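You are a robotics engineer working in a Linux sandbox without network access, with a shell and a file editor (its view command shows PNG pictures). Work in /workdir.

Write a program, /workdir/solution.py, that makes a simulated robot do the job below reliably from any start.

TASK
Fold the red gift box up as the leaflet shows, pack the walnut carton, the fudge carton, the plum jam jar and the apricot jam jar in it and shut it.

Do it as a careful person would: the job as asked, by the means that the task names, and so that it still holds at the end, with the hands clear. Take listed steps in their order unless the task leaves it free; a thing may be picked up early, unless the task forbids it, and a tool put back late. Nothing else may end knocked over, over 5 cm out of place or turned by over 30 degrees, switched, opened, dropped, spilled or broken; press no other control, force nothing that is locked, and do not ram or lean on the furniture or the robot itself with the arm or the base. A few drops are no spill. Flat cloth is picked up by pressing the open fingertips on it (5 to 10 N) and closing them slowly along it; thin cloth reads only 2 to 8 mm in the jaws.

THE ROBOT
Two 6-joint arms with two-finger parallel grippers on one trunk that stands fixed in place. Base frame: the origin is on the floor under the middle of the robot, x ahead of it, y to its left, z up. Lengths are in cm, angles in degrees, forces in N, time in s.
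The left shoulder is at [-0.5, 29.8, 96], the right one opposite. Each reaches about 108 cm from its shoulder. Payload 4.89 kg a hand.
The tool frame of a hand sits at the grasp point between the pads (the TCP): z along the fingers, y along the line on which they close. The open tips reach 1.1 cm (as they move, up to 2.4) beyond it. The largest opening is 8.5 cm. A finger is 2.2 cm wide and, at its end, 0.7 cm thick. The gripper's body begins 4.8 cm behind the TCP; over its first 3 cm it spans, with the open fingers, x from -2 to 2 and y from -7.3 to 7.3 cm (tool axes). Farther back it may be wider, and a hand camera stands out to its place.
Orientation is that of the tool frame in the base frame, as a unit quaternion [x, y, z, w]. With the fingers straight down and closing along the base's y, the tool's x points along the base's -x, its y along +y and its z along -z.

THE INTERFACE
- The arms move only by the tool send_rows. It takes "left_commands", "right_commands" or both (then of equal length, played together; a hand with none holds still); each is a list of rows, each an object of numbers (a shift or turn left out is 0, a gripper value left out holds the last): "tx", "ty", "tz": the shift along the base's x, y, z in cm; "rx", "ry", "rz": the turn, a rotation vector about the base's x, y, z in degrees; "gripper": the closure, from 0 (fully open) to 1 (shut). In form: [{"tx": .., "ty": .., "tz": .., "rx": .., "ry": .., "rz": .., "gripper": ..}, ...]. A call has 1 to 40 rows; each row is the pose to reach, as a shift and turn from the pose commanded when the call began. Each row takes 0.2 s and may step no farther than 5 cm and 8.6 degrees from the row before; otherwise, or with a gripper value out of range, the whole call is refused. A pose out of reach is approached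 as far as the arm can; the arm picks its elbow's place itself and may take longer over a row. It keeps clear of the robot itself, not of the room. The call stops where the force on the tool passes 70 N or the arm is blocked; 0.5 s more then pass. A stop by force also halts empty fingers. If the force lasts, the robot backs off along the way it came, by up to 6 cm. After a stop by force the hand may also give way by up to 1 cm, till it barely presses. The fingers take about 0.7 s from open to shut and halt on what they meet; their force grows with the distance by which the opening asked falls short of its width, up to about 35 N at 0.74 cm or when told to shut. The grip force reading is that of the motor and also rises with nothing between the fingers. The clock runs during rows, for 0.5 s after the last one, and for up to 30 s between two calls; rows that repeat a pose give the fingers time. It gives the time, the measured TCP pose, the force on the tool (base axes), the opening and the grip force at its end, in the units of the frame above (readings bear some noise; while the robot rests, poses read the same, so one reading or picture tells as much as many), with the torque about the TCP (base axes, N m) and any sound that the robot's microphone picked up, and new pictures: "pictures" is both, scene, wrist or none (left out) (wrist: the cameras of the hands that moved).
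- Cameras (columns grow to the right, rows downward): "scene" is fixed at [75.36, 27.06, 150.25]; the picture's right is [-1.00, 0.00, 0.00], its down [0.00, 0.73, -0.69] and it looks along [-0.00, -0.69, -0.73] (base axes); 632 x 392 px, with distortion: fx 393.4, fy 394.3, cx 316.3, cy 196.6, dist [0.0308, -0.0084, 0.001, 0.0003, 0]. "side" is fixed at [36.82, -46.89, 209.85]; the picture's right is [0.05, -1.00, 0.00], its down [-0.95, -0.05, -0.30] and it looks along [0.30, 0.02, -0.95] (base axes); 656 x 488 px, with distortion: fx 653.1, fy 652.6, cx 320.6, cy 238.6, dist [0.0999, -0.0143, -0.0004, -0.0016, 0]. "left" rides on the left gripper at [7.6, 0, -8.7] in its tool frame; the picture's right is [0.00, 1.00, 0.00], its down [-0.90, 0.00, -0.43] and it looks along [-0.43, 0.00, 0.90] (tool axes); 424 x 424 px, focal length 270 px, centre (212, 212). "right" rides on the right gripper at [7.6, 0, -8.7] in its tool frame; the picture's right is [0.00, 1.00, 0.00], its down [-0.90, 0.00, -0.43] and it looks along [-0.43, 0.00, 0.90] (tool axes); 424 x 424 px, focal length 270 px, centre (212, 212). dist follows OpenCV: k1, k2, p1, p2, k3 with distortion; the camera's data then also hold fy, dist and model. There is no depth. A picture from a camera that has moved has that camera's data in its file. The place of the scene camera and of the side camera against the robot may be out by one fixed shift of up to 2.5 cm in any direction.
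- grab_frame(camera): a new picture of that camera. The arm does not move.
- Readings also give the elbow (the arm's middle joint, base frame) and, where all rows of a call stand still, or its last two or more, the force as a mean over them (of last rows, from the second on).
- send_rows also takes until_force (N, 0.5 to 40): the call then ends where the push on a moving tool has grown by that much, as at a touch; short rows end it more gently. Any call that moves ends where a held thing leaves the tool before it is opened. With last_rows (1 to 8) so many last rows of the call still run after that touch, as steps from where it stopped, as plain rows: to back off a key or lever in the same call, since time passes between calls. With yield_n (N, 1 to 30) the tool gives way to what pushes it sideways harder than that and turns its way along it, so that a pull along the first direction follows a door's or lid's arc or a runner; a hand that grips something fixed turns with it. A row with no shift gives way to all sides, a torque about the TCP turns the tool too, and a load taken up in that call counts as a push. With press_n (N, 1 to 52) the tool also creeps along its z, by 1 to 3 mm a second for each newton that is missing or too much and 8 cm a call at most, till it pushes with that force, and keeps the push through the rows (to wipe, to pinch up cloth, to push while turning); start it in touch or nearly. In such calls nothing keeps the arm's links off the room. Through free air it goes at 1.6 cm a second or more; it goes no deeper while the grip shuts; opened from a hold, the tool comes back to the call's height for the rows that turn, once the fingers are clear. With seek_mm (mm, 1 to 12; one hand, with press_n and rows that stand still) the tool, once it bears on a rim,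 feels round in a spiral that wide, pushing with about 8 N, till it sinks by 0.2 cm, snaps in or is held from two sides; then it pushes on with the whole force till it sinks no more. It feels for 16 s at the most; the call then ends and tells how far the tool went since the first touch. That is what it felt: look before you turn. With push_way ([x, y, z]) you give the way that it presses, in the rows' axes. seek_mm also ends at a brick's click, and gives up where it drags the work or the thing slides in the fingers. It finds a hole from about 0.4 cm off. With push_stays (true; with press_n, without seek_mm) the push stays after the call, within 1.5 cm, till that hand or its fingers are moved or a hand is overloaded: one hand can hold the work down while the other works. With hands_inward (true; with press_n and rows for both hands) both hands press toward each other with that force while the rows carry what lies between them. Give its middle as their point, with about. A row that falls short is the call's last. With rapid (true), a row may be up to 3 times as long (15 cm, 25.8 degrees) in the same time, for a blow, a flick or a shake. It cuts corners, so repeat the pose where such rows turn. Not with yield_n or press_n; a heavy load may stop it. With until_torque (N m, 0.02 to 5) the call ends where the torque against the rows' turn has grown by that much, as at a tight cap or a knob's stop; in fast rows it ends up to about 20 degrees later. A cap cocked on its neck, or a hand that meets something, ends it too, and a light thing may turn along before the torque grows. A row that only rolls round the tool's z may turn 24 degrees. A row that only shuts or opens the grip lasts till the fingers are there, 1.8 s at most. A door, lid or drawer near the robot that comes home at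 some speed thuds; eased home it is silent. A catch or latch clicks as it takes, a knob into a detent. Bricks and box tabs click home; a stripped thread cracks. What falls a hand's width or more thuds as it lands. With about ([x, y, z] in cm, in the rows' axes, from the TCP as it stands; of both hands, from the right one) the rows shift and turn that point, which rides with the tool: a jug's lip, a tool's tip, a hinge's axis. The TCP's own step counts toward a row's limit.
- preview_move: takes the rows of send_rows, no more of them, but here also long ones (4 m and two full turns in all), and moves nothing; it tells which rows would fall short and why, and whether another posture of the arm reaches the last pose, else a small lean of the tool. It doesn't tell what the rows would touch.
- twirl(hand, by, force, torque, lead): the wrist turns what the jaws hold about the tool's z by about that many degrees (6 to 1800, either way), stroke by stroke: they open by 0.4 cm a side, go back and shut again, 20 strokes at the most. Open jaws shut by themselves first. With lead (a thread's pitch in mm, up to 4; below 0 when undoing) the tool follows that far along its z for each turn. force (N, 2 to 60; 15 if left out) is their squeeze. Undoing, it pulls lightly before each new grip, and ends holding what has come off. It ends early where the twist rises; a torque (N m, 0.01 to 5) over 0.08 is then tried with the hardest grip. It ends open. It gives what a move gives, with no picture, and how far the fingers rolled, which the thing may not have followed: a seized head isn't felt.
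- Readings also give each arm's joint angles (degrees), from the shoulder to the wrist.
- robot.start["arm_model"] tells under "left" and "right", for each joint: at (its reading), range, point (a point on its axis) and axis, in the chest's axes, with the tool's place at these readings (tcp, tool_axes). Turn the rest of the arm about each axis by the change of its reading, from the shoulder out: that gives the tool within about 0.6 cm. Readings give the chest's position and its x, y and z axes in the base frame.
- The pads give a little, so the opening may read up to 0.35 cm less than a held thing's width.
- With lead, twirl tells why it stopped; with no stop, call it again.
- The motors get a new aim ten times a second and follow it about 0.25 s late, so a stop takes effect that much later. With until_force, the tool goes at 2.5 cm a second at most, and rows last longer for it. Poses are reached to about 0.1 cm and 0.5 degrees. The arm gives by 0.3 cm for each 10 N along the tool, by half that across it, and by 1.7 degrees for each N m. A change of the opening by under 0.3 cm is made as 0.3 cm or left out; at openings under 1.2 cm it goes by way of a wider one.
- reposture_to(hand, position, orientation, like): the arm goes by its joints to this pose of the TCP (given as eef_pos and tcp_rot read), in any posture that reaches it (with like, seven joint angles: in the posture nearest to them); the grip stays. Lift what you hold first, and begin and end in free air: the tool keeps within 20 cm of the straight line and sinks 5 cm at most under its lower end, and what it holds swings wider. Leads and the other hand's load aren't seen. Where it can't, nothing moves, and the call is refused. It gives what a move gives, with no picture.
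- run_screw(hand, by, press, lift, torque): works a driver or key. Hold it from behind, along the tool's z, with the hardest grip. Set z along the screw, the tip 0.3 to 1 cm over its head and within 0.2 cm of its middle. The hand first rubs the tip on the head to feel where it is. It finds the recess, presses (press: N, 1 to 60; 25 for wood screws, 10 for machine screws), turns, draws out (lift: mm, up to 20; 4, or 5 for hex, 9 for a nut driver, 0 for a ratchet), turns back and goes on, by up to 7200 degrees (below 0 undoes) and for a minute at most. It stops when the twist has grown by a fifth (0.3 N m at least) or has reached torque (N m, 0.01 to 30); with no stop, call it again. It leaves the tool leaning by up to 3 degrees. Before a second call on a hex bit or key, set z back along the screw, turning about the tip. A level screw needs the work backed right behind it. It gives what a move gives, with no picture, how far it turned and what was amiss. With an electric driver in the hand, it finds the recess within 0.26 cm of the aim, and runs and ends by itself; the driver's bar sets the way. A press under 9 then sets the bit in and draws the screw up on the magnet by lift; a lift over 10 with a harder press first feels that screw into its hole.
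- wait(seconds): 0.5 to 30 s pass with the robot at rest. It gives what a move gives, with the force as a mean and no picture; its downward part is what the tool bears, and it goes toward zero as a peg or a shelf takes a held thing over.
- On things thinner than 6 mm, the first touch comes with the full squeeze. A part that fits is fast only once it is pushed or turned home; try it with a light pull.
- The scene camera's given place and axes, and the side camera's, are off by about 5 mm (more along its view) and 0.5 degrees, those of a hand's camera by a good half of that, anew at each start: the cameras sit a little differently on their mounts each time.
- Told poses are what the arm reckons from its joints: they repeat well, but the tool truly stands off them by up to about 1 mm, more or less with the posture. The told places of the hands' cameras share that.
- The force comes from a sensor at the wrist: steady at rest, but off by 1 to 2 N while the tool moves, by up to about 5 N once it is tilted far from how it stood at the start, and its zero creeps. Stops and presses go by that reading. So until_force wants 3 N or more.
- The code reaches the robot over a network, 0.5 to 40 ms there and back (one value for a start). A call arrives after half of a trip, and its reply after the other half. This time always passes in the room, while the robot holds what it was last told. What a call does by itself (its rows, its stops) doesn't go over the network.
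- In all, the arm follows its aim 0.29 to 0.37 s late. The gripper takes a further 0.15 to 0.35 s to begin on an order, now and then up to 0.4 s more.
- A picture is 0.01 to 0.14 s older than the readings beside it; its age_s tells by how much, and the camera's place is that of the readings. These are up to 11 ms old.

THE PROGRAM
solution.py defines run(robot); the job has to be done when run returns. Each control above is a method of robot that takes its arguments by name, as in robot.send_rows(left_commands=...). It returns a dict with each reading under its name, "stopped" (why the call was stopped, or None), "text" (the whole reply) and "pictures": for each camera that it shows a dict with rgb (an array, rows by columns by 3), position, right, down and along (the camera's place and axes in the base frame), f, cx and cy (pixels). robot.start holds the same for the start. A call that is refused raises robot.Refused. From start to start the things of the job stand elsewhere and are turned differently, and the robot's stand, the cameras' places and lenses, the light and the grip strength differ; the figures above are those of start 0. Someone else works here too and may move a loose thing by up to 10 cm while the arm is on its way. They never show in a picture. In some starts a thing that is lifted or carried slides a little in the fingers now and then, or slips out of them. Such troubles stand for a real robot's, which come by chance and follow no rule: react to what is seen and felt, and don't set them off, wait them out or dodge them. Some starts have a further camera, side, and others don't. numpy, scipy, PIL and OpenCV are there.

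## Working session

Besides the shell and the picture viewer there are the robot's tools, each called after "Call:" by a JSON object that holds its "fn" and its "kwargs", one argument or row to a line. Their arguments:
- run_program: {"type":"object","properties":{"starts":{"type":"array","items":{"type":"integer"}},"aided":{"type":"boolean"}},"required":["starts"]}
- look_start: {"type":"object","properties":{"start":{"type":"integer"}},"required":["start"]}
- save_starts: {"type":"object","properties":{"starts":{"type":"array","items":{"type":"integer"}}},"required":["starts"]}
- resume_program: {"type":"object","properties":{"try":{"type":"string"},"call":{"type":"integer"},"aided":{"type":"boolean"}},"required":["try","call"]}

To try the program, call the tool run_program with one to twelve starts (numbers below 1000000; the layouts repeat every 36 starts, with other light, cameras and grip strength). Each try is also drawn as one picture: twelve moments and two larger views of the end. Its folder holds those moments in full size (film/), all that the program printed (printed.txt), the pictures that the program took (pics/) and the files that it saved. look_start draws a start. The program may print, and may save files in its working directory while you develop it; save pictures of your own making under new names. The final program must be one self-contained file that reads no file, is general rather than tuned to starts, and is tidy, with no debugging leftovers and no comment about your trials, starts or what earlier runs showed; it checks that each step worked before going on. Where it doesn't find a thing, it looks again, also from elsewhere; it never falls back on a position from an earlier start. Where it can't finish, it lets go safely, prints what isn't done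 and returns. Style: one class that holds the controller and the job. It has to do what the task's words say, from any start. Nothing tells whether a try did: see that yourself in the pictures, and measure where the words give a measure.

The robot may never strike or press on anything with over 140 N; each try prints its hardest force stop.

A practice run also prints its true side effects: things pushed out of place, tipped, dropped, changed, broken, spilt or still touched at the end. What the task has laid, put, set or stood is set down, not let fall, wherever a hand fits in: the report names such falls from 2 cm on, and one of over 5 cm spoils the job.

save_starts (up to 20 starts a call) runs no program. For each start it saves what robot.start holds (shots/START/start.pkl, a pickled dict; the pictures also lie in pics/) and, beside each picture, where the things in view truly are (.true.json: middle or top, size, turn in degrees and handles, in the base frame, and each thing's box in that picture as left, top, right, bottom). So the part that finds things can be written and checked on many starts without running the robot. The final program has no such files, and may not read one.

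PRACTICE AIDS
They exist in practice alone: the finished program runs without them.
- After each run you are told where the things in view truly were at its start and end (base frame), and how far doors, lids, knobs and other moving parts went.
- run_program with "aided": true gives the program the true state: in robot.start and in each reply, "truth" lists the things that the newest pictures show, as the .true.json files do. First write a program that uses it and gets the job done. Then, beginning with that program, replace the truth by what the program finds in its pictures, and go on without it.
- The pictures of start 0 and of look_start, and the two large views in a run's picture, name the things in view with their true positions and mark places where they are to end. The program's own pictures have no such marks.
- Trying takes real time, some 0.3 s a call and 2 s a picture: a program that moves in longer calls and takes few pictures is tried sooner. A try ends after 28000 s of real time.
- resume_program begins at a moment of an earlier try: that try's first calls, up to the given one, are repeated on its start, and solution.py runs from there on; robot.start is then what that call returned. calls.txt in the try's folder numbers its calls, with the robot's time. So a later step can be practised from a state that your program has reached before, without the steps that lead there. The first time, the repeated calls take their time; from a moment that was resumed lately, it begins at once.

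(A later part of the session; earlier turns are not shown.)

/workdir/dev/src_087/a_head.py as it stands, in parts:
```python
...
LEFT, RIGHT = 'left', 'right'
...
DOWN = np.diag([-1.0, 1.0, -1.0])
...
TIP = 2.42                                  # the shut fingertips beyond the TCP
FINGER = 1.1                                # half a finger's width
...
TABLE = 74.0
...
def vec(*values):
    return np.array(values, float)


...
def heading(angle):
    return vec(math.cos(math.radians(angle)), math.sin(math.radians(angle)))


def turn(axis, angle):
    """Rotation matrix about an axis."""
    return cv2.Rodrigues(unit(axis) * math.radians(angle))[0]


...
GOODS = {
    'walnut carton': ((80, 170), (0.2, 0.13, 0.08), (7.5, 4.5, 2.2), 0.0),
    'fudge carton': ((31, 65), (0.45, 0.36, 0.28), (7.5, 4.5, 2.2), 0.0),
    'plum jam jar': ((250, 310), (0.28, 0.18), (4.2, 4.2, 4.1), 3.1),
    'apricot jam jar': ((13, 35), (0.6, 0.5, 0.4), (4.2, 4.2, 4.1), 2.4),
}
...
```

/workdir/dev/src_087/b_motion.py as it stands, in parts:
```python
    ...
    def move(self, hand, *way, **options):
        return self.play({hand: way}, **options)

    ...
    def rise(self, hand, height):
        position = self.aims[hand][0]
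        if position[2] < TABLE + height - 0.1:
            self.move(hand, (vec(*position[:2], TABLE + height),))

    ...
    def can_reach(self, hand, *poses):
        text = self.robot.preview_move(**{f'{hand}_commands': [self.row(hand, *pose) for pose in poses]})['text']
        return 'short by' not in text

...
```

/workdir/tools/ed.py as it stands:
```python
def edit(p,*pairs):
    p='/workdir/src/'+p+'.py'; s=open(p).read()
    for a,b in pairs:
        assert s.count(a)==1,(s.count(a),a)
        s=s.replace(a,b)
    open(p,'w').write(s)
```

```bash
cd /workdir && sed -n 420,700p src/d_job.py; cat src/z_debug.py; cat tools/build.py tools/fresh.py dev/x8.py
```

```text
            raise RuntimeError('the fingers met the rim')
        self.grip(RIGHT, SHUT)
        if not 0.5 < self.gap(RIGHT) < 1.4:
            raise RuntimeError('the right wall is not between the fingers')

    def slide_tray(self, place):
        """Takes the tray by its right wall to a place and keeps hold of it."""
        self.take_right_wall()
        self.box.update(place)
        self.move(RIGHT, self.wall_pose(RIGHT, -1, 4.8, 20), STILL, step=1.0, twist=3.0)

    def close_right_side(self):
        self.crease_blank()
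        self.stand_walls_up()
        self.roll_side(RIGHT)
        self.lock_side(RIGHT)
        self.lift_off(LEFT, 20)

    def close_left_side(self):
        if self.gap(RIGHT) > 1.4:
            self.slide_tray(WORK_PLACE)
        self.roll_side(LEFT)
        self.lock_side(LEFT)
        for hand in HANDS:
            self.grip(hand, 2.1)
            self.lift_off(hand, 20)

    def make_tray(self):
        for hand, close_side in ((RIGHT, self.close_right_side), (LEFT, self.close_left_side)):
            self.heard = ''
            self.ensure(f'lock the {hand} wall', close_side, lambda: f'{hand} rim' in self.locked)
        self.locked = dict.fromkeys(TRAY, 90.0)
        self.inspect(eyes=TRAY_EYES)

    def move_tray(self, place):
        self.slide_tray(place)
        self.grip(RIGHT, 2.6)
        self.lift_off(RIGHT, 20)
        self.inspect()

    def place_tray(self, place=TRAY_PLACE):
        self.ensure('bring the box to its place', lambda: self.move_tray(place), lambda: self.in_place(place))
        self.stand_by(LEFT)

    # ------------------------------------------------------------ packing

    def in_box(self, name):
        """(u, v) of one of the goods."""
        return (self.box_axes().T @ (vec(*self.goods[name][:2], TABLE) - self.at(0, 0, 0)))[:2]

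    def is_inside(self, name):
        u, v = self.in_box(name)
        return bool(self.locked) and abs(u) < 6 and abs(v) < 9

    def is_near_box(self, name):
        """Whether the walls or the lid leave the open hand no room at one of the goods."""
        u, v = self.in_box(name)
        return bool(self.locked) and abs(u) < 16 and abs(v) < (18 if u < 0 else 22.5)

    def is_packed(self, name):
        u, v = self.in_box(name)
        return abs(u) < 4.2 and (abs(abs(v) - CARTON_V) < 0.7 if 'carton' in name else abs(v) < 6)

    def lift_in(self, name, u, v):
        """Carries one of the goods low over the table, then over the right wall, and sets it down in the box."""
        if self.least_lean(name) > 20:
            self.put_aside(name)
        gate = self.at(-2, -24, 0)
        self.travel(RIGHT, gate + 16 * Z, self.box_axes() @ turn(Y, -20) @ DOWN, OPEN, 22)
        lean = self.pick(name, 14)
        lift = self.headroom(name, self.goods[name], gate) * Z
        outside, axes = self.grasp_pose(name, vec(*gate[:2], self.box['yaw']), lean)
        by_wall = outside + 5.5 * self.box_axes() @ Y
        place = vec(*self.at(u, v, 0)[:2], self.box['yaw'])
        inside, _ = self.grasp_pose(name, place, lean, CARD)
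        self.carry(name, (self.aims[RIGHT][0] + lift,), (outside + lift, axes), (by_wall + lift,))
        self.carry(name, (by_wall + 9 * Z,), (inside + 9 * Z,))
        if self.move(RIGHT, (inside + 1.5 * Z,), until_force=8):
            self.carry(name, (inside + 9 * Z,), (outside + 9 * Z,))
            raise RuntimeError(f'the {name} met something on the way into the box')
        self.set_down(name, inside, GOODS[name][2][1] + 0.9)
        self.goods[name] = place

    def slide_carton(self, name):
        """Slides a carton to its place by the nearer side wall, where the open hand has no room."""
        u, v = self.in_box(name)
        side, now, axes = np.sign(v), abs(v), self.box_axes() @ turn(Y, -20) @ DOWN

        def tips(outward, w):
            return self.at(u, outward * side, w) - TIP * axes[:, 2], axes, SHUT

        if now > CARTON_V:
            self.travel(RIGHT, *tips(now - 1.5, 3.4), 10)
            self.press_down(RIGHT, 5)
            inward = self.box_axes() @ Y * side * 2.5 * (CARTON_V - now)  # the box comes along for a part of it
            self.move(RIGHT, (self.aims[RIGHT][0] + inward,), STILL, step=0.3, press_n=5, push_way=[0, 0, -1])
            self.lift_off(RIGHT, 10)
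            return
        self.travel(RIGHT, *tips(now - 3.5, 6), 10)
        if self.move(RIGHT, tips(now - 3.5, 1.3), until_force=6):
            raise RuntimeError(f'there is no room behind the {name}')
        self.move(RIGHT, tips(CARTON_V - 3.1, 1.3), tips(1, 1.3), tips(1, 8), step=1.5)

    def find_packed(self, name):
        """Looks for one of the goods in the box and, if it isn't there, on the table."""
        self.move(RIGHT, (self.at(-5, 0, 16),))
        for eye in ((-7, 0, 34), (-5, 6, 32), (-5, -6, 32)):
            if self.spot(name, self.inspect(eyes={RIGHT: eye}), CARD):
                return
        self.search(name)

    def make_room(self, name):
        """Draws the box away from goods that lie against it and puts these aside."""
        self.place_tray({**TRAY_PLACE, 'y': TRAY_PLACE['y'] - math.copysign(12, self.in_box(name)[1])})
        self.put_aside(name)

    def put_in(self, name):
        self.stand_by(LEFT)
        if not self.is_inside(name):
            if self.is_near_box(name):
                self.make_room(name)
            self.place_tray()
            left_is_taken = any(self.is_inside(other) and self.in_box(other)[1] > 0 for other in GOODS)
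            self.lift_in(name, PACKED_U[name], 0 if 'jar' in name else -2.3 if left_is_taken else 2.3)
        if 'carton' in name:
            self.slide_carton(name)
        self.find_packed(name)

    def pack(self):
        for name in GOODS:
            self.ensure(f'pack the {name}', lambda: self.put_in(name), lambda: self.is_packed(name), 6)

    # ------------------------------------------------------------ shutting

    def crease_tuck(self):
        """Bends the tuck flap forward with the end of the shut fingers on its upper edge."""
        def on_edge(angle, sink=0.0):
            axes = self.box_axes() @ turn(Y, -0.24 * angle) @ DOWN
            return self.on_panel('tuck', 30.7, -3, {'tuck': angle})[0] - (TIP - sink) * axes[:, 2], axes

        now = self.box['tuck']
        position, axes = on_edge(now)
        self.travel(RIGHT, position + Z, axes, SHUT, 29)
        if not self.move(RIGHT, (position - 0.6 * Z,), until_force=3, step=0.4):
            raise RuntimeError('the edge of the tuck flap was not felt')
        bend = ((8, 0.25), (16, 0.25), (24, 0.2), (32, 0.1))
        self.move(RIGHT, *[on_edge(now + a, sink) for a, sink in bend], step=0.6)
        self.move(RIGHT, *[on_edge(a) for a in np.linspace(min(now + 40, 104), 104, 9)])
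        self.dwell(7)
        self.move(RIGHT, on_edge(90), on_edge(75), on_edge(60), on_edge(60, -4))
        self.inspect({'tuck': 61})

    def wing_pose(self, hand, wing, lid, back=0.0):
        """The tool at a wing's front corner, slanted so that it passes under the tuck flap."""
        tips, panel = self.on_panel(f'{hand} wing', 20.0, 12.2 * SIDE[hand], {f'{hand} wing': wing, 'lid': lid})
        axes = tool_axes(-panel @ vec(*heading(33 * SIDE[hand]), 0), -SIDE[hand] * panel[:, 2])
        return tips - (TIP + back) * axes[:, 2], axes

    def start_wings(self):
        """Folds both wings in and lowers the lid by them till they are between the side walls."""
        lid, wings = self.box['lid'], {hand: min(self.box[f'{hand} wing'], 76) for hand in HANDS}
        for hand in HANDS:
            self.travel(hand, *self.wing_pose(hand, wings[hand], lid, 5), 4.3, 28)
        self.play({hand: [self.wing_pose(hand, wings[hand], lid), STILL] for hand in HANDS})
        try:
            self.play({hand: [(None, None, SHUT)] for hand in HANDS})
            if not all(0.12 < self.gap(hand) < 0.7 for hand in HANDS):
                raise RuntimeError('a wing is not between the fingers')
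            fold = {hand: [self.wing_pose(hand, a, lid) for a in np.linspace(wings[hand], 96, 13)] for hand in HANDS}
            lower = {hand: [self.wing_pose(hand, 96, a) for a in np.linspace(lid, 50, 13)] for hand in HANDS}
            self.play(fold)
            if self.play(lower, until_force=15):
                raise RuntimeError('the wings caught on the side walls')
            self.dwell(7)
        finally:
            self.leave_wings()
        self.inspect({'lid': 26, 'left wing': 82, 'right wing': 82})

    def leave_wings(self):
        """Backs both hands off the wings and takes them out from under the tuck flap."""
        self.play({hand: [(None, None, 2.6), STILL, (position - 4 * axes[:, 2],)]
                   for hand, (position, axes) in self.aims.items()})
        for hand in HANDS:
            position, axes = self.aims[hand]
            aside = self.box_axes() @ Y * SIDE[hand]
            steeper = turn(self.box_axes() @ Y, 12) @ axes
            self.move(hand, (position + 3 * aside,), (position + 9 * aside + Z, steeper),
                      (position + 12 * aside + 12 * Z,))

    def wings_are_in(self):
        lid = self.box['lid']
        return lid > 35 or lid > 17 and all(self.box[f'{hand} wing'] > 68 for hand in HANDS)

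    def lid_pose(self, lid, tuck, lean=None, gap=None):
        """The jaws astride the lid's front crease, one tip on the lid and one on the tuck flap."""
        crease = vec(6.15, 6.55 + HALF) + 12 * heading(lid + 90)
        upper = crease - 2.5 * heading(lid + 90) + HALF * heading(lid)
        lower = crease + 3.8 * heading(lid + tuck + 90) + HALF * heading(lid + tuck)
        if lean is None:
            lean, gap = math.degrees(math.atan2(*(upper - lower)[::-1])), np.linalg.norm(upper - lower)
        forward, up = heading(lean)
        axes = self.box_axes() @ tool_axes(vec(up, 0, -forward), -vec(forward, 0, up))
        u, w = upper - gap / 2 * heading(lean)
        return self.at(u, 0, w) - tip_length(gap) * axes[:, 2], axes, gap

    def hold_tray(self):
        """Both fingertips of the left hand press on the left rim, so that the box can neither slide nor turn."""
        axes = self.box_axes() @ turn(X, -20) @ turn(Z, -90) @ DOWN
        self.travel(LEFT, self.at(-1, 13, 12) - tip_length(7) * axes[:, 2], axes, 7, 22)
        self.reach({LEFT: (self.at(-1, 10.4, 7.1) - tip_length(7) * axes[:, 2], axes)}, step=2.0)
        self.hold_down(LEFT, 40)

    def lead_lid(self, way):
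        if self.move(RIGHT, *way, twist=3.0, until_force=20):
            raise RuntimeError('the lid caught on the way')

    def tuck_in(self):
        """Lowers the lid, curls the tuck flap under it and leads the flap's edge in behind the front wall."""
        lid = min(self.box['lid'] - 5, 50)
        self.travel(RIGHT, *self.lid_pose(lid, 60, 0, 8.4), 27)
        self.lead_lid([self.lid_pose(a, 60, 0, 8.4) for a in np.linspace(lid, 55, 26)])
        self.lead_lid([self.lid_pose(54, 60, 0, gap) for gap in np.repeat(np.linspace(8.4, 5.7, 9), 2)])
        self.lead_lid([self.lid_pose(54, a) for a in (62, 70, 80, 90, 100, 107, 113, 113)])
        self.lead_lid([self.lid_pose(*angles) for angles in ((57, 113), (60, 113), (63, 112), (66, 110))])
        self.box.update(lid=64, tuck=104)

    def shut_lid(self):
        """Tucks the lid in and presses it home, which the hand feels by its height."""
        self.ensure('fold the wings in', self.start_wings, self.wings_are_in, 2)
        self.hold_tray()
        press = [self.lid_pose(a, 90, 20, gap) for a, gap in ((66, 5), (67, 6), (68, 7), (75, 7), (82, 7), (90, 7))]
        if self.box['lid'] < 58:
            self.tuck_in()
            self.lead_lid(press)
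        else:
            self.travel(RIGHT, *self.lid_pose(55, 90, 20, 7), 27)
            self.lead_lid(press[2:])
        self.press_down(RIGHT, 12, rows=35)
        self.lid_pressed = self.pose(RIGHT)[0][2] < press[-1][0][2]
        self.lift_off(RIGHT, 18)
        self.lift_off(LEFT, 18)
        self.inspect({'lid': 88, 'tuck': 92})

    def shut(self):
        self.place_tray()
        self.crease('tuck', 48, self.crease_tuck)
        self.ensure('shut the lid', self.shut_lid, lambda: self.lid_pressed and self.box['lid'] > 83, 3)

    # ------------------------------------------------------------ the job

    def withdraw(self):
        for hand in HANDS:
            self.stand_by(hand)

    def run(self):
        steps = [
            ('finding the things', self.survey),
            ('clearing the work place', self.clear_work_place),
            ('folding the box up', self.make_tray),
            ('packing', self.pack),
            ('shutting the box', self.shut),
            ('taking the hands away', self.withdraw),
        ]
        for index, (_, step) in enumerate(steps):
            try:
                step()
            except (RuntimeError, ValueError, self.robot.Refused) as error:
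                self.let_go()
                print(f'Stopped: {error}. Not done: {", ".join(name for name, _ in steps[index:])}.')
                return
        print('The gift box is folded, packed and shut.')


def run(robot):
    GiftBoxPacker(robot).run()


import pickle, sys, time, traceback
np.set_printoptions(suppress=True, precision=2, linewidth=200)
_AB = lambda n: 'lid' if n == 'lid' else ''.join(w[0] for w in n.replace('wall top', 'rim').replace('lid wing', 'wing').replace('tuck flap','tuck').split())


class Spy:
    def __init__(s, r):
        s._r = r; s.start = r.start; s.Refused = r.Refused; s.n = 0; s.t = 0; s.truth = {}; s.fresh = {}; s.f = open('log.txt', 'w'); s.plan = {}; s.step = None; s.rng = np.random.default_rng()
    def log(s, *a):
        print(f'#{s.n} {s.t:.0f}s', *a, file=s.f, flush=True)
    def peek(s, tag='', cams=('scene', 'side')):
        s.fresh = {}
        for c in cams:
            if c in s.start['pictures'] or c in HANDS or c == 'scene': s.grab_frame(camera=c)
        b = s.fresh.get('red gift box') or s.fresh.get('red gift box inside')
        s.log('PEEK', tag, (b['centre'], b['yaw'] + 90, b.get('tilt')) if b else '', *[f"{_AB(n[13:])}={t['now']:.1f}" for n, t in sorted(s.fresh.items()) if n.startswith('red') and 'now' in t])
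    def __getattr__(s, n):
        def f(**k):
            hit = False
            if n == 'send_rows' and s.plan.get(s.step) is not None:
                s.plan[s.step] -= 1
                if s.plan[s.step] <= 0:
                    s.plan.pop(s.step); hit = True; rows = [v for a, v in k.items() if 'commands' in a]
                    cut = int(s.rng.integers(1, len(rows[0]) + 1)); s.log('INJECT', s.step, cut, 'of', len(rows[0])); print('inject', s.step, f'#{s.n + 1}', cut, len(rows[0]))
                    k = {a: (v[:cut] if 'commands' in a else v) for a, v in k.items()}
            o = getattr(s._r, n)(**k)
            if hit: o = {**o, 'stopped': 'injected stop'}
            s.n += 1; s.t = o.get('time', s.t)
            for t in o.get('truth', []) or []:
                s.truth[t['name']] = s.fresh[t['name']] = t
            if n in ('send_rows', 'wait'):
                ex = [l for l in o['text'].split('\n') if l.strip() and not re.match(r'(stops so far|time|left_|right_|chest|left joints|right joints|stopped)', l)]
                hs = [h for h in HANDS if h + '_commands' in k]
                opt = {a: b for a, b in k.items() if 'commands' not in a and a != 'push_way'}
                s.log('  .', opt or '', *[f"{h[0]}[{len(k[h+'_commands'])}] {vec(*o[h+'_eef_pos'])} F{vec(*o[h+'_contact_force']).round(1)} g{o[h+'_finger_gap']}" for h in hs],
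                      *[f"({h[0]}F{vec(*o[h+'_contact_force']).round(0)})" for h in HANDS if h not in hs and np.linalg.norm(o[h+'_contact_force']) > 8],
                      'STOP ' + o['stopped'][:90] if o['stopped'] else '', *['TEXT ' + l[:200] for l in ex])
            if o.get('stopped') and 'left the tool' in o['stopped']: s.log('LEFT-TOOL')
            return o
        return f


def _wrap(name):
    inner = getattr(GiftBoxPacker, name)
    def f(self, *a, **k):
        r = self.robot
        if name not in ('inspect', 'spot', 'fine_fit'):
            r.log('>', name, *[x for x in a if isinstance(x, (str, int, float))])
            if name != 'pick': r.step = name + (' ' + a[0] if a and a[0] in HANDS else '')
            r.states[r.n] = pickle.dumps({x: getattr(self, x) for x in vars(self) if x not in ('robot', 'reply', 'aims')}); pickle.dump(r.states, open('states.pkl', 'wb'))
        if name == 'inspect': r.fresh = {}; r.step = r.step if str(r.step).startswith('roll') else None
        try:
            o = inner(self, *a, **k)
        except RuntimeError as e:
            if not getattr(e, 'told', 0):
                r.log('!!', name, e); print(f'#{r.n} !!', name, *[x for x in a if isinstance(x, str)], e); e.told = 1
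            raise
        if name == 'start_wings': r.step = 'shut_lid'
        if name == 'fine_fit': r.agree = o[1]; r.fit = o[0]
        if name in ('inspect', 'survey'):
            T = {_AB(n[13:]): t['now'] for n, t in r.fresh.items() if n.startswith('red') and 'now' in t}; b = r.fresh.get('red gift box')
            r.log('SEE', f'{r.agree:.2f}', vec(*[self.box[x] for x in PLACE]), (b['centre'][:2], b['yaw'] + 90) if b else '',
                  f"tip={self.box['tip']:.0f}" * bool(self.box['tip']), *[f"{_AB(n)}={self.box[n]:.0f}" + (f"/{T[_AB(n)]:.0f}" if _AB(n) in T else '') for n in FLAPS if n not in self.locked and (abs(self.box[n]) > 3 or abs(T.get(_AB(n), 0)) > 3)])
            if name == 'survey': r.log('mounts', self.mounts)
        if name == 'spot':
            t = r.truth.get(a[0]); r.log('SPOT', a[0], o and self.goods[a[0]], (t['centre'], (t['yaw'] + 180) % 180 - 90, t['tilt']) if t else '')
        return o
    setattr(GiftBoxPacker, name, f)


for _n in ('survey inspect spot fine_fit search put_aside pick slide_blank lift_front_wall square_up lift_inner_wall fold_back_ear fold_front_ear '
           'crease_back_wall crease_outer_wall stand_walls_up roll_side lock_side put_in make_room move_tray lift_in slide_carton crease_tuck start_wings shut_lid let_go '
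           'draw_closer right_blank clear_work_place crease_blank make_tray pack shut close_right_side close_left_side').split() + list(globals().get('EXTRA', [])):
    if hasattr(GiftBoxPacker, _n): _wrap(_n)


def run(robot):
    r = Spy(robot); r.states = {}
    g = GiftBoxPacker(r)
    if 'RESUME' in globals():
        r.n = RESUME['call']; vars(g).update(pickle.loads(RESUME['state'])); g.box and g.box.setdefault('tip', 0); exec(RESUME['code'], {**globals(), 'g': g, 'r': r})
    else:
        if 'FAULTS' in globals():
            for group in FAULTS:
                step = list(group)[int(r.rng.integers(len(group)))]; r.plan[step] = int(r.rng.integers(group[step][0], group[step][1] + 1))
        g.run()
"""build.py [final] | build.py resume RUN CALL 'code'"""
import sys,pickle,py_compile
S=lambda n:open(f'/workdir/src/{n}.py').read()
src=''.join(S(n) for n in('a_head','b_motion','c_vision','d_job'))
import re,ast,builtins,symtable
init=src[src.index('def __init__'):]; init=init[:init.index('\n\n')]
known=set(re.findall(r'    def (\w+)',src))|set(re.findall(r'self\.(\w+) =',init)); used=set(re.findall(r'self\.(\w+)',src))
if used-known: sys.exit(f'UNKNOWN ATTR {used-known}')
if known-used-{'run','__init__'}: print('unused:',{k for k in known-used-{'run','__init__'} if len(re.findall(r'\b'+k+r'\b',src))<2})
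def walk(t):
    yield from (x.get_name() for x in t.get_symbols() if x.is_global() and x.is_referenced())
    for c in t.get_children(): yield from walk(c)
top=symtable.symtable(src,'s','exec'); g={x.get_name() for x in top.get_symbols() if x.is_assigned() or x.is_imported() or x.is_namespace()}
ref=set(walk(top))
if ref-g-set(dir(builtins)): sys.exit(f'UNKNOWN NAME {ref-g-set(dir(builtins))}')
if g-ref-{'run'}: print('unused globals:',g-ref-{'run'})
if sys.argv[1:2]==['resume']:
    st=pickle.load(open(f'/workdir/runs/{sys.argv[2]}/states.pkl','rb')); c=int(sys.argv[3])
    src+=f"\nRESUME={dict(call=c,state=st[max(k for k in st if k<=c)],code=sys.argv[4])!r}\n"
if sys.argv[1:2]!=['final']: src+=S('z_debug')
open('/workdir/solution.py','w').write(src); py_compile.compile('/workdir/solution.py',doraise=True)
"""fresh.py FILE: debug build that runs FILE's code with an empty packer (for resumes of clean runs)"""
import sys,pickle,subprocess
subprocess.run(['python3','/workdir/tools/build.py'],check=True)
open('/workdir/solution.py','a').write("\nRESUME=%r\n"%dict(call=0,state=pickle.dumps({}),code=open(sys.argv[1]).read()))
g.survey()
g.clear_work_place()
r.peek('end')
```

```bash
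cd /workdir && cat src/c_vision.py; ls runs | tail -8; cut -c1-200 runs/090*/log.txt | tail -40
```

```text
    # ------------------------------------------------------------ model of the box

    def placements(self, box):
        """Rotation and shift that take each panel from the flat blank to the base frame."""
        level = turn(Z, box['yaw'])
        tipped = level @ turn(Y, box['tip'])
        placed = {'bottom': (tipped, vec(box['x'], box['y'], TABLE + HALF) + (level - tipped) @ vec(6.15, 0, 0))}
        for name in FLAPS:
            parent, crease, (du, dv), _ = PANELS[name]
            axes, shift = placed[parent]
            fold, pivot = turn(vec(dv, -du, 0), box[name]), vec(*crease, 0)
            placed[name] = axes @ fold, shift + axes @ (pivot - fold @ pivot)
        return placed

    def on_panel(self, name, u, v, angles):
        """A point of a panel and the panel's axes, with some creases at other angles."""
        axes, shift = self.placements({**self.box, **angles})[name]
        return shift + axes @ vec(u, v, 0), axes

    def box_axes(self):
        return turn(Z, self.box['yaw'])

    def at(self, u, v, w):
        return vec(self.box['x'], self.box['y'], TABLE) + self.box_axes() @ vec(u, v, w)

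    # ------------------------------------------------------------ pictures

    def make_view(self, hand, picture):
        """A wrist picture, balanced on its grey parts and split into red, dark and the rest."""
        rgb = np.asarray(picture['rgb'], np.float32)
        high, low = rgb.max(2), rgb.min(2)
        grey = (high - low < 0.25 * high) & (low > 70) & (high < 245)
        if grey.sum() > 500:
            cast = np.median(rgb[grey] / rgb[grey].mean(1, keepdims=True), 0)
            rgb = rgb / cast.astype(np.float32)
        soft = cv2.GaussianBlur(rgb, (0, 0), 0.8)
        hue, saturation, value = cv2.split(cv2.cvtColor(soft, cv2.COLOR_RGB2HSV))
        saturation[saturation * value < 12] = 0
        red = (saturation > 0.33) & ((hue < 13) | (hue > 340))
        return dict(
            hand=hand, hue=hue, saturation=saturation, red=red, blind=(value < 45) & ~red,
            redness=soft[..., 0] - np.maximum(soft[..., 1], soft[..., 2]),
            position=vec(*picture['position']), f=picture['f'], centre=vec(picture['cx'], picture['cy']) - 0.5,
            axes=np.column_stack([picture['right'], picture['down'], picture['along']]))

    def look(self, sights):
        """Takes the hands' cameras to {hand: (place, point to look at, roll)} and returns their views."""
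        targets = {}
        for hand, (eye, target, roll) in sights.items():
            axes = tool_axes(vec(*target) - eye, turn(Z, roll) @ Y) @ turn(Z, 90) @ CAMERA_AXES.T
            targets[hand] = (eye - axes @ CAMERA_AT, axes, OPEN)
            self.rise(hand, 22)
        self.reach(targets)
        return [self.snap(hand) for hand in sights]

    def snap(self, hand):
        return self.make_view(hand, self.robot.grab_frame(camera=hand)['pictures'][hand])

    def camera(self, view, mounts=None):
        """Place and axes of a view's camera, corrected for how it sits on its mount."""
        mount = (mounts or self.mounts)[view['hand']]
        return view['position'] + view['axes'] @ mount[:3], view['axes'] @ cv2.Rodrigues(np.radians(mount[3:]))[0]

    def project(self, view, points, mounts=None):
        position, axes = self.camera(view, mounts)
        local = (points - position) @ axes
        return view['centre'] + view['f'] * local[..., :2] / np.maximum(local[..., 2:], 1.0)

    def unproject(self, view, pixels, height):
        """Where the rays through some pixels meet a level plane over the table."""
        position, axes = self.camera(view)
        flat = (np.atleast_2d(pixels) - view['centre']) / view['f']
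        rays = np.column_stack([flat, np.ones(len(flat))]) @ axes.T
        return position + rays * (TABLE + height - position[2]) / np.minimum(rays[:, 2:], -0.05)

    # ------------------------------------------------------------ finding the box

    def silhouette(self, view, placed, scale=1.0):
        mask = np.zeros([int(n * scale) for n in view['red'].shape], np.uint8)
        outlines = [shift + np.array(PANELS[name][3]) @ axes[:, :2].T for name, (axes, shift) in placed.items()]
        pixels = (self.project(view, np.vstack(outlines)) + 0.5) * scale - 0.5
        for corners in np.split(pixels, np.cumsum([len(o) for o in outlines])[:-1]):
            cv2.fillConvexPoly(mask, np.round(corners * 8).astype(np.int32), 1, shift=3)
        return mask

    def mismatch(self, views, box):
        """Share of the seen area where the model and the red in the pictures disagree."""
        placed, wrong, total = self.placements(box), 0, 1
        for view in views:
            model = self.silhouette(view, placed, 0.5).astype(bool)
            red, seen = view['red'][::2, ::2], ~view['blind'][::2, ::2]
            wrong += np.count_nonzero((model ^ red) & seen)
            total += np.count_nonzero(red)
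        return wrong / total

    def rough_place(self, views, box):
        """Slides and turns the model till it covers the red best."""
        best = self.mismatch(views, box)
        for step in (4, 2, 1, 0.5):
            for _ in range(8):
                trials = [{**box, key: box[key] + sign * step * (3 if key == 'yaw' else 1)}
                          for key in PLACE for sign in (1, -1)]
                scores = [self.mismatch(views, trial) for trial in trials]
                if min(scores) >= best:
                    break
                best, box = min(scores), trials[int(np.argmin(scores))]
        return box

    def rough_angles(self, views, box, flaps):
        """Tries each flap over its whole range; without clear evidence it keeps its angle."""
        for name in flaps:
            angles = [box[name]] + list(range(0, 105, 8))
            scores = [self.mismatch(views, {**box, name: a}) + 2e-5 * abs(a - box[name]) for a in angles]
            box = {**box, name: angles[int(np.argmin(scores))]}
        return box

    def edge_points(self, view, box, reach):
        """Points on the model's outline with their normals, the red edges found there, and how many show."""
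        placed = self.placements(box)
        eye, mask = self.camera(view)[0], self.silhouette(view, placed)
        names, points, tangents = [], [], []
        for name, (axes, shift) in placed.items():
            corners = np.column_stack([PANELS[name][3], np.zeros(len(PANELS[name][3]))])
            local_eye = (eye - shift) @ axes
            for a, b in zip(corners, np.roll(corners, -1, 0)):
                outward = np.cross(b - a, Z)
                outward *= np.sign(outward @ (a - corners.mean(0)))
                face = np.sign(local_eye[2]) * (-1 if outward @ (local_eye - a) > 0 else 1)
                count = int(np.linalg.norm(b - a) / 0.6)
                for k in range(1, count):
                    names.append(name)
                    points.append(a + (b - a) * k / count + Z * face * HALF)
                    tangents.append(unit(b - a))
        names, points = np.array(names), np.array(points)
        pixels = self.project(view, self.carry_points(placed, names, points))
        along = self.project(view, self.carry_points(placed, names, points + 0.1 * np.array(tangents))) - pixels
        normals = along[:, ::-1] * (1, -1) / (np.linalg.norm(along, axis=1, keepdims=True) + 1e-9)

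        def sample(image, offsets):
            grid = (pixels[:, None] + normals[:, None] * np.asarray(offsets)[:, None]).astype(np.float32)
            return cv2.remap(image.astype(np.float32), grid[..., 0], grid[..., 1], cv2.INTER_LINEAR,
                             borderMode=cv2.BORDER_CONSTANT, borderValue=math.nan)

        normals *= np.where(sample(mask, [3]) > 0.5, -1, 1)
        usable = (sample(mask, [-3.5])[:, 0] > 0.5) & (sample(mask, [2, 3.5, 5]).max(1) < 0.5)
        showing = np.count_nonzero(usable & (sample(view['blind'], [-3, 3]).max(1) < 0.5))
        offsets = np.arange(-reach - 2.5, reach + 2.6, 0.5)
        redness, red, blind = (sample(view[key], offsets) for key in ('redness', 'red', 'blind'))
        drop = np.nan_to_num(redness[:, 3:-7] - redness[:, 7:-3])
        valid = (red[:, :-10] > 0.5) & (red[:, 10:] < 0.5) & (blind[:, 10:] < 0.5)
        best = np.argmax(valid * drop / (1 + (offsets[5:-5] / reach) ** 2), 1)
        rows = np.arange(len(best))
        usable &= valid[rows, best] & (drop[rows, best] > 8)
        inside, outside = redness[rows, best], redness[rows, best + 10]
        window = redness[rows[:, None], best[:, None] + np.arange(11)]
        share = np.clip((window - outside[:, None]) / np.maximum(inside - outside, 1)[:, None], 0, 1)
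        found = offsets[best] + 0.5 * (share.sum(1) - 0.5)
        usable &= np.isfinite(found)
        return names[usable], points[usable], normals[usable], (pixels + normals * found[:, None])[usable], showing

    def carry_points(self, placed, names, points):
        carried = np.empty_like(points)
        for name, (axes, shift) in placed.items():
            chosen = names == name
            carried[chosen] = shift + points[chosen] @ axes.T
        return carried

    def fine_fit(self, views, box, flaps, calibrate=False):
        """Fits place, crease angles and, if asked, the cameras' mounts to the red edges.

        Also gives the share of the outline that agrees, in the view where it is least."""
        keys = PLACE + list(flaps)
        hands = HANDS if calibrate else ()
        prior = np.concatenate([[box[key] for key in keys]] + [np.zeros(6) for _ in hands])
        slack = np.concatenate([[5, 5, 15], np.full(len(flaps), 4.0)] + [[0.1] * 3 + [0.1] * 3 for _ in hands])
        state = np.concatenate([prior[:len(keys)]] + [self.mounts[hand] for hand in hands])

        def unpack(x):
            return {**box, **dict(zip(keys, x))}, {**self.mounts, **dict(zip(hands, x[len(keys):].reshape(-1, 6)))}

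        def errors(x):
            trial, mounts = unpack(x)
            placed = self.placements(trial)
            return np.concatenate([
                ((self.project(view, self.carry_points(placed, names, points), mounts) - found) * normals).sum(1)
                for view, (names, points, normals, found, _) in zip(views, edges)])

        for reach, tolerance in ((12, 4), (8, 2), (5, 1), (3, 0.6), (3, 0.6)):
            edges = [self.edge_points(view, unpack(state)[0], reach) for view in views]
            for _ in range(2):
                error = errors(state)
                slope = np.column_stack([(errors(state + 0.01 * e) - error) / 0.01 for e in np.eye(len(state))])
                weighted = slope.T / (1 + (error / tolerance) ** 2)
                state = state - np.linalg.solve(weighted @ slope + np.diag(slack ** -2.0),
                                                weighted @ error + (state - prior) / slack ** 2)
            self.mounts = unpack(state)[1]
        close = np.split(np.abs(errors(state)) < 2, np.cumsum([len(edge[0]) for edge in edges])[:-1])
        return unpack(state)[0], min((hits.sum() + 1) / (edge[4] + 10) for hits, edge in zip(close, edges))

    def first_guess(self, views):
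        """The flat blank, from the middle of the largest red patch and a sweep through all turns."""
        patches = []
        for view in views:
            count, labels, stats, middles = cv2.connectedComponentsWithStats(view['red'].astype(np.uint8))
            patches += [(stats[k, cv2.CC_STAT_AREA], self.unproject(view, middles[k], 0)[0]) for k in range(1, count)]
        if not patches:
            return None
        middle = max(patches, key=lambda patch: patch[0])[1]
        guesses = []
        for yaw in range(-180, 180, 30):
            x, y = middle[:2] - 5 * heading(yaw)
            guesses.append(self.rough_place(views, dict.fromkeys(FLAPS, 0.0) | dict(x=x, y=y, yaw=yaw, tip=0)))
        return min(guesses, key=lambda guess: self.mismatch(views, guess))

    def survey(self):
        """Finds the blank and the goods, and how the two cameras sit on their mounts."""
        for lift in (0, 3, 6):
            self.stand_by(RIGHT)
            views = self.look({LEFT: (vec(66, -8, 113 + lift), (82, -26, TABLE), 0)})
            self.stand_by(LEFT)
            for eye, target, roll in SURVEY:
                views += self.look({RIGHT: (vec(*eye) + lift * Z, target, roll)})
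            self.mounts = {hand: np.zeros(6) for hand in HANDS}
            guess = self.first_guess(views[-1:]) or self.first_guess(views)
            if guess:
                self.box, agreement = self.fine_fit(views, self.rough_place(views, guess), [], calibrate=True)
                if agreement > 0.7:
                    for name in GOODS:
                        if not self.spot(name, views[1:]):
                            self.search(name)
                    return
        raise RuntimeError('the flat box is not to be seen')

    def inspect(self, expected=None, eyes=None):
        """Looks at the box and brings its model up to date; expected holds the flaps that were worked on.

        A blank that doesn't fit may have tipped over its back crease, onto the lid."""
        expected, eyes = expected or {}, eyes or (LID_EYES if self.locked else BLANK_EYES)
        loose = [name for name in FLAPS if name not in self.locked]
        for attempt, offset in enumerate((vec(0, 0, 0), vec(-4, 2, 4), vec(3, -2, 6))):
            middle, target = np.clip(self.at(0, 0, 0), *IN_SIGHT), self.at(6, 0, 6 if self.locked else 0)
            views = self.look({hand: (middle + eye + offset * (1, SIDE[hand], 1), target + 0.15 * eye[1] * Y, 0)
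                               for hand, eye in eyes.items()})
            for stance in [{'tip': 0}] + [{'tip': 42, 'back wall': 42, 'lid': 0}] * (not self.locked):
                box = {**self.box, **expected, **self.locked, **stance}
                for flaps in (expected, loose if attempt else expected):
                    box = self.rough_place(views, self.rough_angles(views, box, flaps))
                box, agreement = self.fine_fit(views, box, loose + ['tip'] * bool(box['tip']))
                if agreement > 0.62:
                    self.box = box
                    return views
        raise RuntimeError('the box does not look as it should')

    # ------------------------------------------------------------ finding the goods

    def patches(self, view, name):
        """Outlines of the whole patches that have the colour of one of the goods."""
        (low, high), saturations = GOODS[name][:2]
        for least in saturations:
            mask = ((view['saturation'] > least) & (view['hue'] > low) & (view['hue'] < high)).astype(np.uint8)
            mask = cv2.morphologyEx(mask, cv2.MORPH_CLOSE, np.ones((3, 3), np.uint8))
            mask = cv2.morphologyEx(mask, cv2.MORPH_OPEN, np.ones((5, 5) if 'jar' in name else (3, 3), np.uint8))
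            for contour in cv2.findContours(mask, cv2.RETR_EXTERNAL, cv2.CHAIN_APPROX_NONE)[0]:
                whole = 1 < contour.min() and contour.max() < len(mask) - 2
                if whole and cv2.contourArea(cv2.convexHull(contour)) > 150:
                    yield contour[:, 0].astype(float)

    def find_in_view(self, view, name, floor):
        """Fits a carton's or jar's shape to each patch of its colour: [(misfit, (x, y, yaw))], best first."""
        size, lower = GOODS[name][2:]
        ways = np.array([heading(a) for a in range(0, 360, 15)])
        ring = ways if 'jar' in name else np.array([(1, 1), (1, -1), (-1, -1), (-1, 1)])
        shape = np.array([(*(p * size[:2] / 2), floor + h) for p in ring for h in (lower, size[2])])
        fits = []
        for pixels in self.patches(view, name):
            support = (pixels @ ways.T).max(0)

            def errors(x):
                corners = self.project(view, shape @ turn(Z, x[2]).T + vec(x[0], x[1], TABLE))
                return np.append((corners @ ways.T).max(0) + x[3] - support, 2 * x[3])

            x, y, _ = self.unproject(view, pixels.mean(0), floor + (lower + size[2]) / 2)[0]
            fit = min((least_squares(errors, [x, y, yaw, 0], max_nfev=15) for yaw in (-60, 0, 60)),
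                      key=lambda result: result.cost)
            x, y, yaw, _ = fit.x
            misfit = np.sqrt(np.mean(fit.fun ** 2)) * np.linalg.norm(vec(x, y, TABLE) - view['position']) / view['f']
            if y < 18 and ('jar' in name or self.shows_label(view, vec(x, y, TABLE + floor + size[2]))):
                fits.append((misfit, vec(x, y, (yaw + 90) % 180 - 90 if 'carton' in name else 0)))
        return sorted(fits, key=lambda fit: fit[0])

    def shows_label(self, view, top):
        column, row = np.round(self.project(view, top)).astype(int)
        patch = np.s_[max(row - 4, 0):row + 5, max(column - 4, 0):column + 5]
        return np.count_nonzero((view['saturation'][patch] < 0.3) & ~view['blind'][patch]) > 50

    def spot(self, name, views, floor=0.0):
        """Notes where one of the goods lies if a view shows it."""
        fits = [fit for view in views for fit in self.find_in_view(view, name, floor) if fit[0] < 0.32]
        if fits:
            self.goods[name] = min(fits, key=lambda fit: fit[0])[1]
        return bool(fits)

    def search(self, name):
        """Looks for one of the goods round the place where it was last seen, then all over the table."""
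        sights = list(SURVEY) + [((60, -62, 112), (76, -70, TABLE), 0), ((66, -8, 112), (78, 0, TABLE), 20)]
        if name in self.goods:
            sights.sort(key=lambda sight: np.linalg.norm(self.goods[name][:2] - sight[1][:2]))
        for eye, target, roll in sights:
            if self.spot(name, self.look({RIGHT: (vec(*eye), target, roll)})):
                return
        raise RuntimeError(f'the {name} is not to be seen')
088_start260
088_start261
088_start262
088_start263
088_start264
088_start265
089_start255
090_start255
#0 0s > survey
#1 149s   .  r[2] [ 57.99 -55.03 103.94] F[ 0.4  0.3 -0.2] g8.48 
#2 152s   .  l[12] [ 72.73 -12.36 104.7 ] F[-0.6  0.1  0.3] g8.52 
#4 155s   .  l[12] [ 54.97  25.02 104.03] F[ 0.2 -0.8 -0.4] g8.52 
#5 156s   .  r[6] [ 73.58 -50.45 107.27] F[ 0.5 -0.1  0.4] g8.48 
#7 159s   .  r[11] [ 79.26 -31.11 106.92] F[0.5 0.  0.2] g8.48 
#9 162s   .  r[12] [ 74.66 -16.61 106.42] F[ 1.8  0.3 -0.6] g8.48 
#11 165s   .  r[10] [ 71.32 -33.66 108.69] F[1.4 0.4 0. ] g8.48 
#13 168s   .  r[11] [ 75.25 -31.98 107.  ] F[ 0.3 -0.6  0.1] g8.48 
#14 168s SPOT walnut carton [109.33  -8.41   9.82] ([109.0, -8.6, 75.1], 11.0, 0)
#14 168s SPOT fudge carton [ 91.25 -53.11   1.48] ([91.0, -53.1, 75.1], 0.0, 0)
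#14 168s SPOT plum jam jar [ 74.06 -77.81   0.  ] ([73.9, -78.1, 76.0], -9.0, 0)
#14 168s SPOT apricot jam jar [ 65.52 -77.44   0.  ] ([64.9, -78.0, 76.0], -13.0, 0)
#14 168s SEE 0.86 [ 80.16 -30.83  -0.5 ] ([80.0, -30.9], -1.0) 
#14 168s mounts {'left': array([ 0.04,  0.  , -0.05,  0.01,  0.05,  0.06]), 'right': array([-0.17,  0.05,  0.03, -0.21, -0.26,  0.18])}
#14 168s > clear_work_place
#14 168s > put_aside walnut carton
#14 168s > pick walnut carton 14
#18 168s > draw_closer walnut carton
#20 173s   .  r[12] [106.73  -8.98  87.95] F[ 1.8  1.5 -1.3] g0.0 
#21 174s   .  r[3] [106.74  -9.    87.95] F[ 1.9  1.7 -1. ] g0.0 
#22 175s   .  r[2] [106.81  -8.87  87.95] F[ 2.   1.6 -1.7] g0.0 
#23 177s   .  r[4] [106.72  -8.94  79.24] F[ 2.5  1.4 -2.2] g0.0 
#24 178s   .  r[3] [106.72  -8.94  79.24] F[ 2.3  1.4 -2.1] g0.0 
#25 179s   .  r[2] [106.72  -8.94  79.24] F[ 2.3  1.5 -2.1] g0.0  TEXT right hand out of reach, approached as far as the arm can: row 1 (row 1: joint 3 at its end (1 is at the shoulder); short by 0.4 
#25 179s !! draw_closer a pose was out of reach
#25 179s > let_go
#26 180s   .  l[1] [ 55.    25.01 104.03] F[ 0.3 -0.8 -0.2] g8.52 
#27 181s   .  l[2] [ 54.99  25.02 104.59] F[ 0.2 -0.4 -0.7] g8.52 
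#28 182s   .  l[2] [ 54.98  25.   104.04] F[ 0.4 -0.2  0.1] g8.52 
#29 183s   .  r[1] [106.71  -8.93  79.15] F[ 2.1  0.9 -1.5] g1.48 
#30 184s   .  r[2] [106.71  -8.93  79.68] F[ 2.2  1.2 -1.9] g1.48 
#31 185s   .  r[6] [106.56  -9.02  92.08] F[ 1.8  1.4 -2.1] g1.48  TEXT right hand out of reach, approached as far as the arm can: row 4 (row 4: joint 3 at its end (1 is at the shoulder); short by 2.5
#32 186s   .  r[1] [106.38  -9.06  94.02] F[ 1.8  1.4 -2.4] g1.48  TEXT right hand out of reach, approached as far as the arm can: row 1 (row 1: joint 3 at its end (1 is at the shoulder); short by 2.0
#32 186s !! inspect a pose was out of reach
```

```bash
cd /workdir && PYTHONPATH=tools python3 - <<'E'
from ed import edit
edit('b_motion',("""    def rise(self, hand, height):
        position = self.aims[hand][0]
        if position[2] < TABLE + height - 0.1:
            self.move(hand, (vec(*position[:2], TABLE + height),))
""","""    def rise(self, hand, height):
        \"\"\"Takes a hand up to a height over the table; an arm at full stretch has to draw in as well.\"\"\"
        position, axes = self.aims[hand]
        top = vec(*position[:2], TABLE + height)
        if position[2] < top[2] - 0.1:
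            while top[0] > 88 and not self.can_reach(hand, (top + X, axes)):
                top -= 2 * X
            self.move(hand, (top,))
"""))
edit('d_job',("""        top = vec(*place[:2] - 1.8 * heading(place[2]), TABLE + GOODS[name][2][2] + 0.4)
        for lean in (41, 48, 55) if 'carton' in name else ():
            axes = turn(Z, bearing) @ turn(Y, -lean) @ DOWN
            position = top - axes @ vec(FINGER, 0, TIP)
            if self.can_reach(RIGHT, (position + 12 * Z, axes), (position - 0.6 * Z, axes)):
                break
""","""        top = vec(*place[:2] - 2.3 * heading(place[2]), TABLE + GOODS[name][2][2] + 0.4)
        for lean in (41, 48, 55) if 'carton' in name else ():
            axes = turn(Z, bearing) @ turn(Y, -lean) @ DOWN
            position = top - axes @ vec(FINGER, 0, TIP)
            if self.can_reach(RIGHT, (position + X + 12 * Z, axes), (position + X - 0.6 * Z, axes)):
                break
"""))
E
python3 tools/fresh.py dev/x8.py
```

```text
unused: set()
```

Call:
{"fn": "resume_program", "kwargs": {
  "try": "088_start255",
  "call": 122,
  "aided": true
}}

```text
start 255: the program ran to its end; ended at 205 s after 43 calls; force stops 0; side effects: none; picture: runs/091_start255/film.png
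truly, at the start (base frame, cm): red gift box middle [80.0, -30.9, 74.1], turned -91.0 degrees; walnut carton middle [101.9, -11.8, 75.1], turned -87.0 degrees; red gift box inside top [80.4, -30.9, 74.3], turned -91.0 degrees; fudge carton middle [91.0, -53.1, 75.1], turned -90.0 degrees; plum jam jar middle [70.9, -0.2, 76.0], turned -69.0 degrees; apricot jam jar middle [73.4, -59.3, 76.0], turned -103.0 degrees; red gift box right front ear middle [70.6, -43.0, 74.1], turned to -0.0 degrees (shut 90.0, open 0.0); red gift box right wall top middle [79.8, -47.7, 74.1], turned to 0.0 degrees (shut 90.0, open 0.0); red gift box right outer wall middle [79.9, -44.0, 74.1], turned to 0.0 degrees (shut 90.0, open 0.0); red gift box right inner wall middle [79.8, -51.2, 74.1], turned to 0.0 degrees (shut 90.0, open 0.0); red gift box front wall middle [70.6, -30.8, 74.1], turned to 0.0 degrees (shut 90.0, open 0.0); jar lid middle [72.5, 12.0, 75.3], turned 0.0 degrees; red gift box right back ear middle [89.2, -43.2, 74.1], turned to 0.0 degrees (shut 90.0, open 0.0); red gift box left front ear middle [70.8, -18.5, 74.1], turned to -0.0 degrees (shut 90.0, open 0.0); red gift box back wall middle [89.5, -31.0, 74.1], turned to -0.0 degrees (shut 90.0, open 0.0); red gift box left inner wall middle [80.2, -10.5, 74.1], turned to 0.0 degrees (shut 90.0, open 0.0)
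truly, at the end (base frame, cm): red gift box middle [80.0, -30.9, 74.1], turned -91.0 degrees; walnut carton middle [64.7, -69.1, 75.1], turned -90.0 degrees; red gift box inside top [80.4, -30.9, 74.3], turned -91.0 degrees; fudge carton middle [91.0, -53.1, 75.1], turned -90.0 degrees; plum jam jar middle [73.9, -78.1, 76.0], turned -99.0 degrees; apricot jam jar middle [64.9, -78.0, 76.0], turned -103.0 degrees; red gift box right inner wall middle [79.8, -51.2, 74.1], turned to 0.0 degrees (shut 90.0, open 0.0); red gift box right wall top middle [79.8, -47.7, 74.1], turned to 0.0 degrees (shut 90.0, open 0.0); red gift box right front ear middle [70.6, -43.0, 74.1], turned to -0.0 degrees (shut 90.0, open 0.0); red gift box right outer wall middle [79.9, -44.0, 74.1], turned to 0.0 degrees (shut 90.0, open 0.0); jar lid middle [72.5, 12.0, 75.3], turned 0.0 degrees; red gift box right back ear middle [89.2, -43.2, 74.1], turned to 0.0 degrees (shut 90.0, open 0.0); red gift box front wall middle [70.6, -30.8, 74.1], turned to 0.0 degrees (shut 90.0, open 0.0); airlock float middle [83.5, 15.5, 75.7], turned 0.0 degrees; gift box leaflet middle [107.8, -70.4, 87.3], turned -86.0 degrees; airlock cap middle [83.5, 8.5, 74.8], turned 0.0 degrees
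truly, parts that move: red gift box right front ear turns from 90 (shut) to 0 (open) degrees: -0 at the start, -0 to -0 on the way, -0 at the end; red gift box right wall top turns from 90 (shut) to 0 (open) degrees: 0 at the start, 0 to 0 on the way, 0 at the end; red gift box right outer wall turns from 90 (shut) to 0 (open) degrees: 0 at the start, 0 to 0 on the way, 0 at the end; red gift box right inner wall turns from 90 (shut) to 0 (open) degrees: 0 at the start, 0 to 0 on the way, 0 at the end; red gift box front wall turns from 90 (shut) to 0 (open) degrees: 0 at the start, 0 to 0 on the way, 0 at the end; red gift box right back ear turns from 90 (shut) to 0 (open) degrees: 0 at the start, 0 to 0 on the way, 0 at the end; red gift box left front ear turns from 90 (shut) to 0 (open) degrees: -0 at the start, -0 to -0 on the way, -0 at the end; red gift box back wall turns from 90 (shut) to 0 (open) degrees: -0 at the start, -0 to -0 on the way, -0 at the end
```

```bash
cd /workdir && cut -c1-170 runs/091_start255/log.txt | tail -42
```

```text
#0 0s > survey
#1 149s   .  r[2] [ 57.99 -55.03 103.94] F[ 0.4  0.3 -0.2] g8.48 
#2 152s   .  l[12] [ 72.73 -12.36 104.7 ] F[-0.6  0.1  0.3] g8.52 
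#4 155s   .  l[12] [ 54.97  25.01 103.99] F[ 0.2 -0.6  0. ] g8.52 
#5 156s   .  l[3] [ 54.97  25.02 103.99] F[ 0.2 -0.9 -0.1] g8.52 
#6 157s   .  l[2] [ 54.97  25.02 103.99] F[ 0.5 -0.7 -0.2] g8.52 
#7 160s   .  r[6] [ 73.57 -50.53 107.3 ] F[ 0.2 -0.3  0.1] g8.48 
#9 162s   .  r[11] [ 79.18 -31.17 106.92] F[ 1.  -0.3 -0.2] g8.48 
#11 165s   .  r[12] [ 74.6  -16.68 106.44] F[ 0.6 -0.2 -0.5] g8.48 
#13 169s   .  r[10] [ 71.28 -33.76 108.66] F[ 1.   0.7 -0.1] g8.48 
#15 172s   .  r[11] [ 75.24 -31.97 106.99] F[ 0.5 -0.1  0.2] g8.48 
#16 172s SPOT walnut carton [109.34  -8.43  10.12] ([109.0, -8.6, 75.1], 11.0, 0)
#16 172s SPOT fudge carton [ 91.19 -53.11   1.23] ([91.0, -53.1, 75.1], 0.0, 0)
#16 172s SPOT plum jam jar [ 74.07 -77.83   0.  ] ([73.9, -78.1, 76.0], -9.0, 0)
#16 172s SPOT apricot jam jar [ 65.45 -77.46   0.  ] ([64.9, -78.0, 76.0], -13.0, 0)
#16 172s SEE 0.87 [ 80.14 -30.82  -0.49] ([80.0, -30.9], -1.0) 
#16 172s mounts {'left': array([ 0.04, -0.01, -0.06,  0.01,  0.05,  0.06]), 'right': array([-0.18,  0.04,  0.01, -0.21, -0.25,  0.18])}
#16 172s > clear_work_place
#16 172s > put_aside walnut carton
#16 172s > pick walnut carton 14
#20 172s > draw_closer walnut carton
#23 176s   .  r[12] [106.06  -9.17  87.95] F[ 2.7  1.7 -1.9] g0.0 
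#24 178s   .  r[4] [106.06  -9.17  79.01] F[ 2.3  1.7 -1.4] g0.0 
#25 180s   . {'press_n': 5} r[7] [106.03  -9.18  78.66] F[0.3 0.6 5.1] g0.0 
#26 184s   . {'press_n': 5} r[15] [ 99.46 -11.19  78.66] F[5.6 2.3 5.2] g0.0 
#27 185s   .  r[2] [ 99.46 -11.16  78.87] F[ 2.3  1.4 -1. ] g0.0 
#29 186s   .  r[3] [ 99.47 -11.18  87.93] F[ 1.9  1.4 -1.8] g0.0 
#32 187s   .  r[4] [100.34 -10.92  88.  ] F[ 1.4  1.  -0.9] g8.52 
#33 188s   .  r[2] [100.33 -10.94  87.57] F[ 1.4  0.9 -0.6] g8.52 
#34 188s SPOT walnut carton [102.69 -10.46  11.09] ([102.4, -10.6, 75.1], 11.0, 0)
#35 190s   .  r[3] [101.75 -10.68  80.37] F[ 1.5  0.9 -0.7] g7.24 
#36 192s   . {'until_force': 6} r[1] [101.75 -10.68  76.91] F[ 1.4  0.7 -1. ] g7.24 
#37 193s   .  r[1] [101.76 -10.71  76.87] F[ 1.2  1.1 -1.2] g4.52 
#38 200s   .  r[31] [ 64.03 -69.03  78.12] F[ 1.8  1.3 -1.2] g4.52 
#39 202s   . {'until_force': 4} r[5] [ 64.04 -69.06  76.82] F[1.5 1.  0.1] g4.52 STOP stopped in row 5 (right hand): the force on the tool changed by as much as was asked
#40 203s   .  r[1] [ 64.04 -69.06  76.82] F[ 1.5  1.1 -0.5] g7.21 
#41 204s   .  r[2] [ 64.03 -69.    77.44] F[ 1.3  1.1 -1.1] g7.21 
#42 205s   .  r[2] [ 64.03 -69.02  83.94] F[ 1.3  0.7 -1.4] g7.21 
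#43 205s PEEK end ([80.0, -30.9, 74.1], -1.0, 0) fw=0.0 rbe=0.0 rfe=-0.0 riw=0.0 row=0.0 rr=0.0
```

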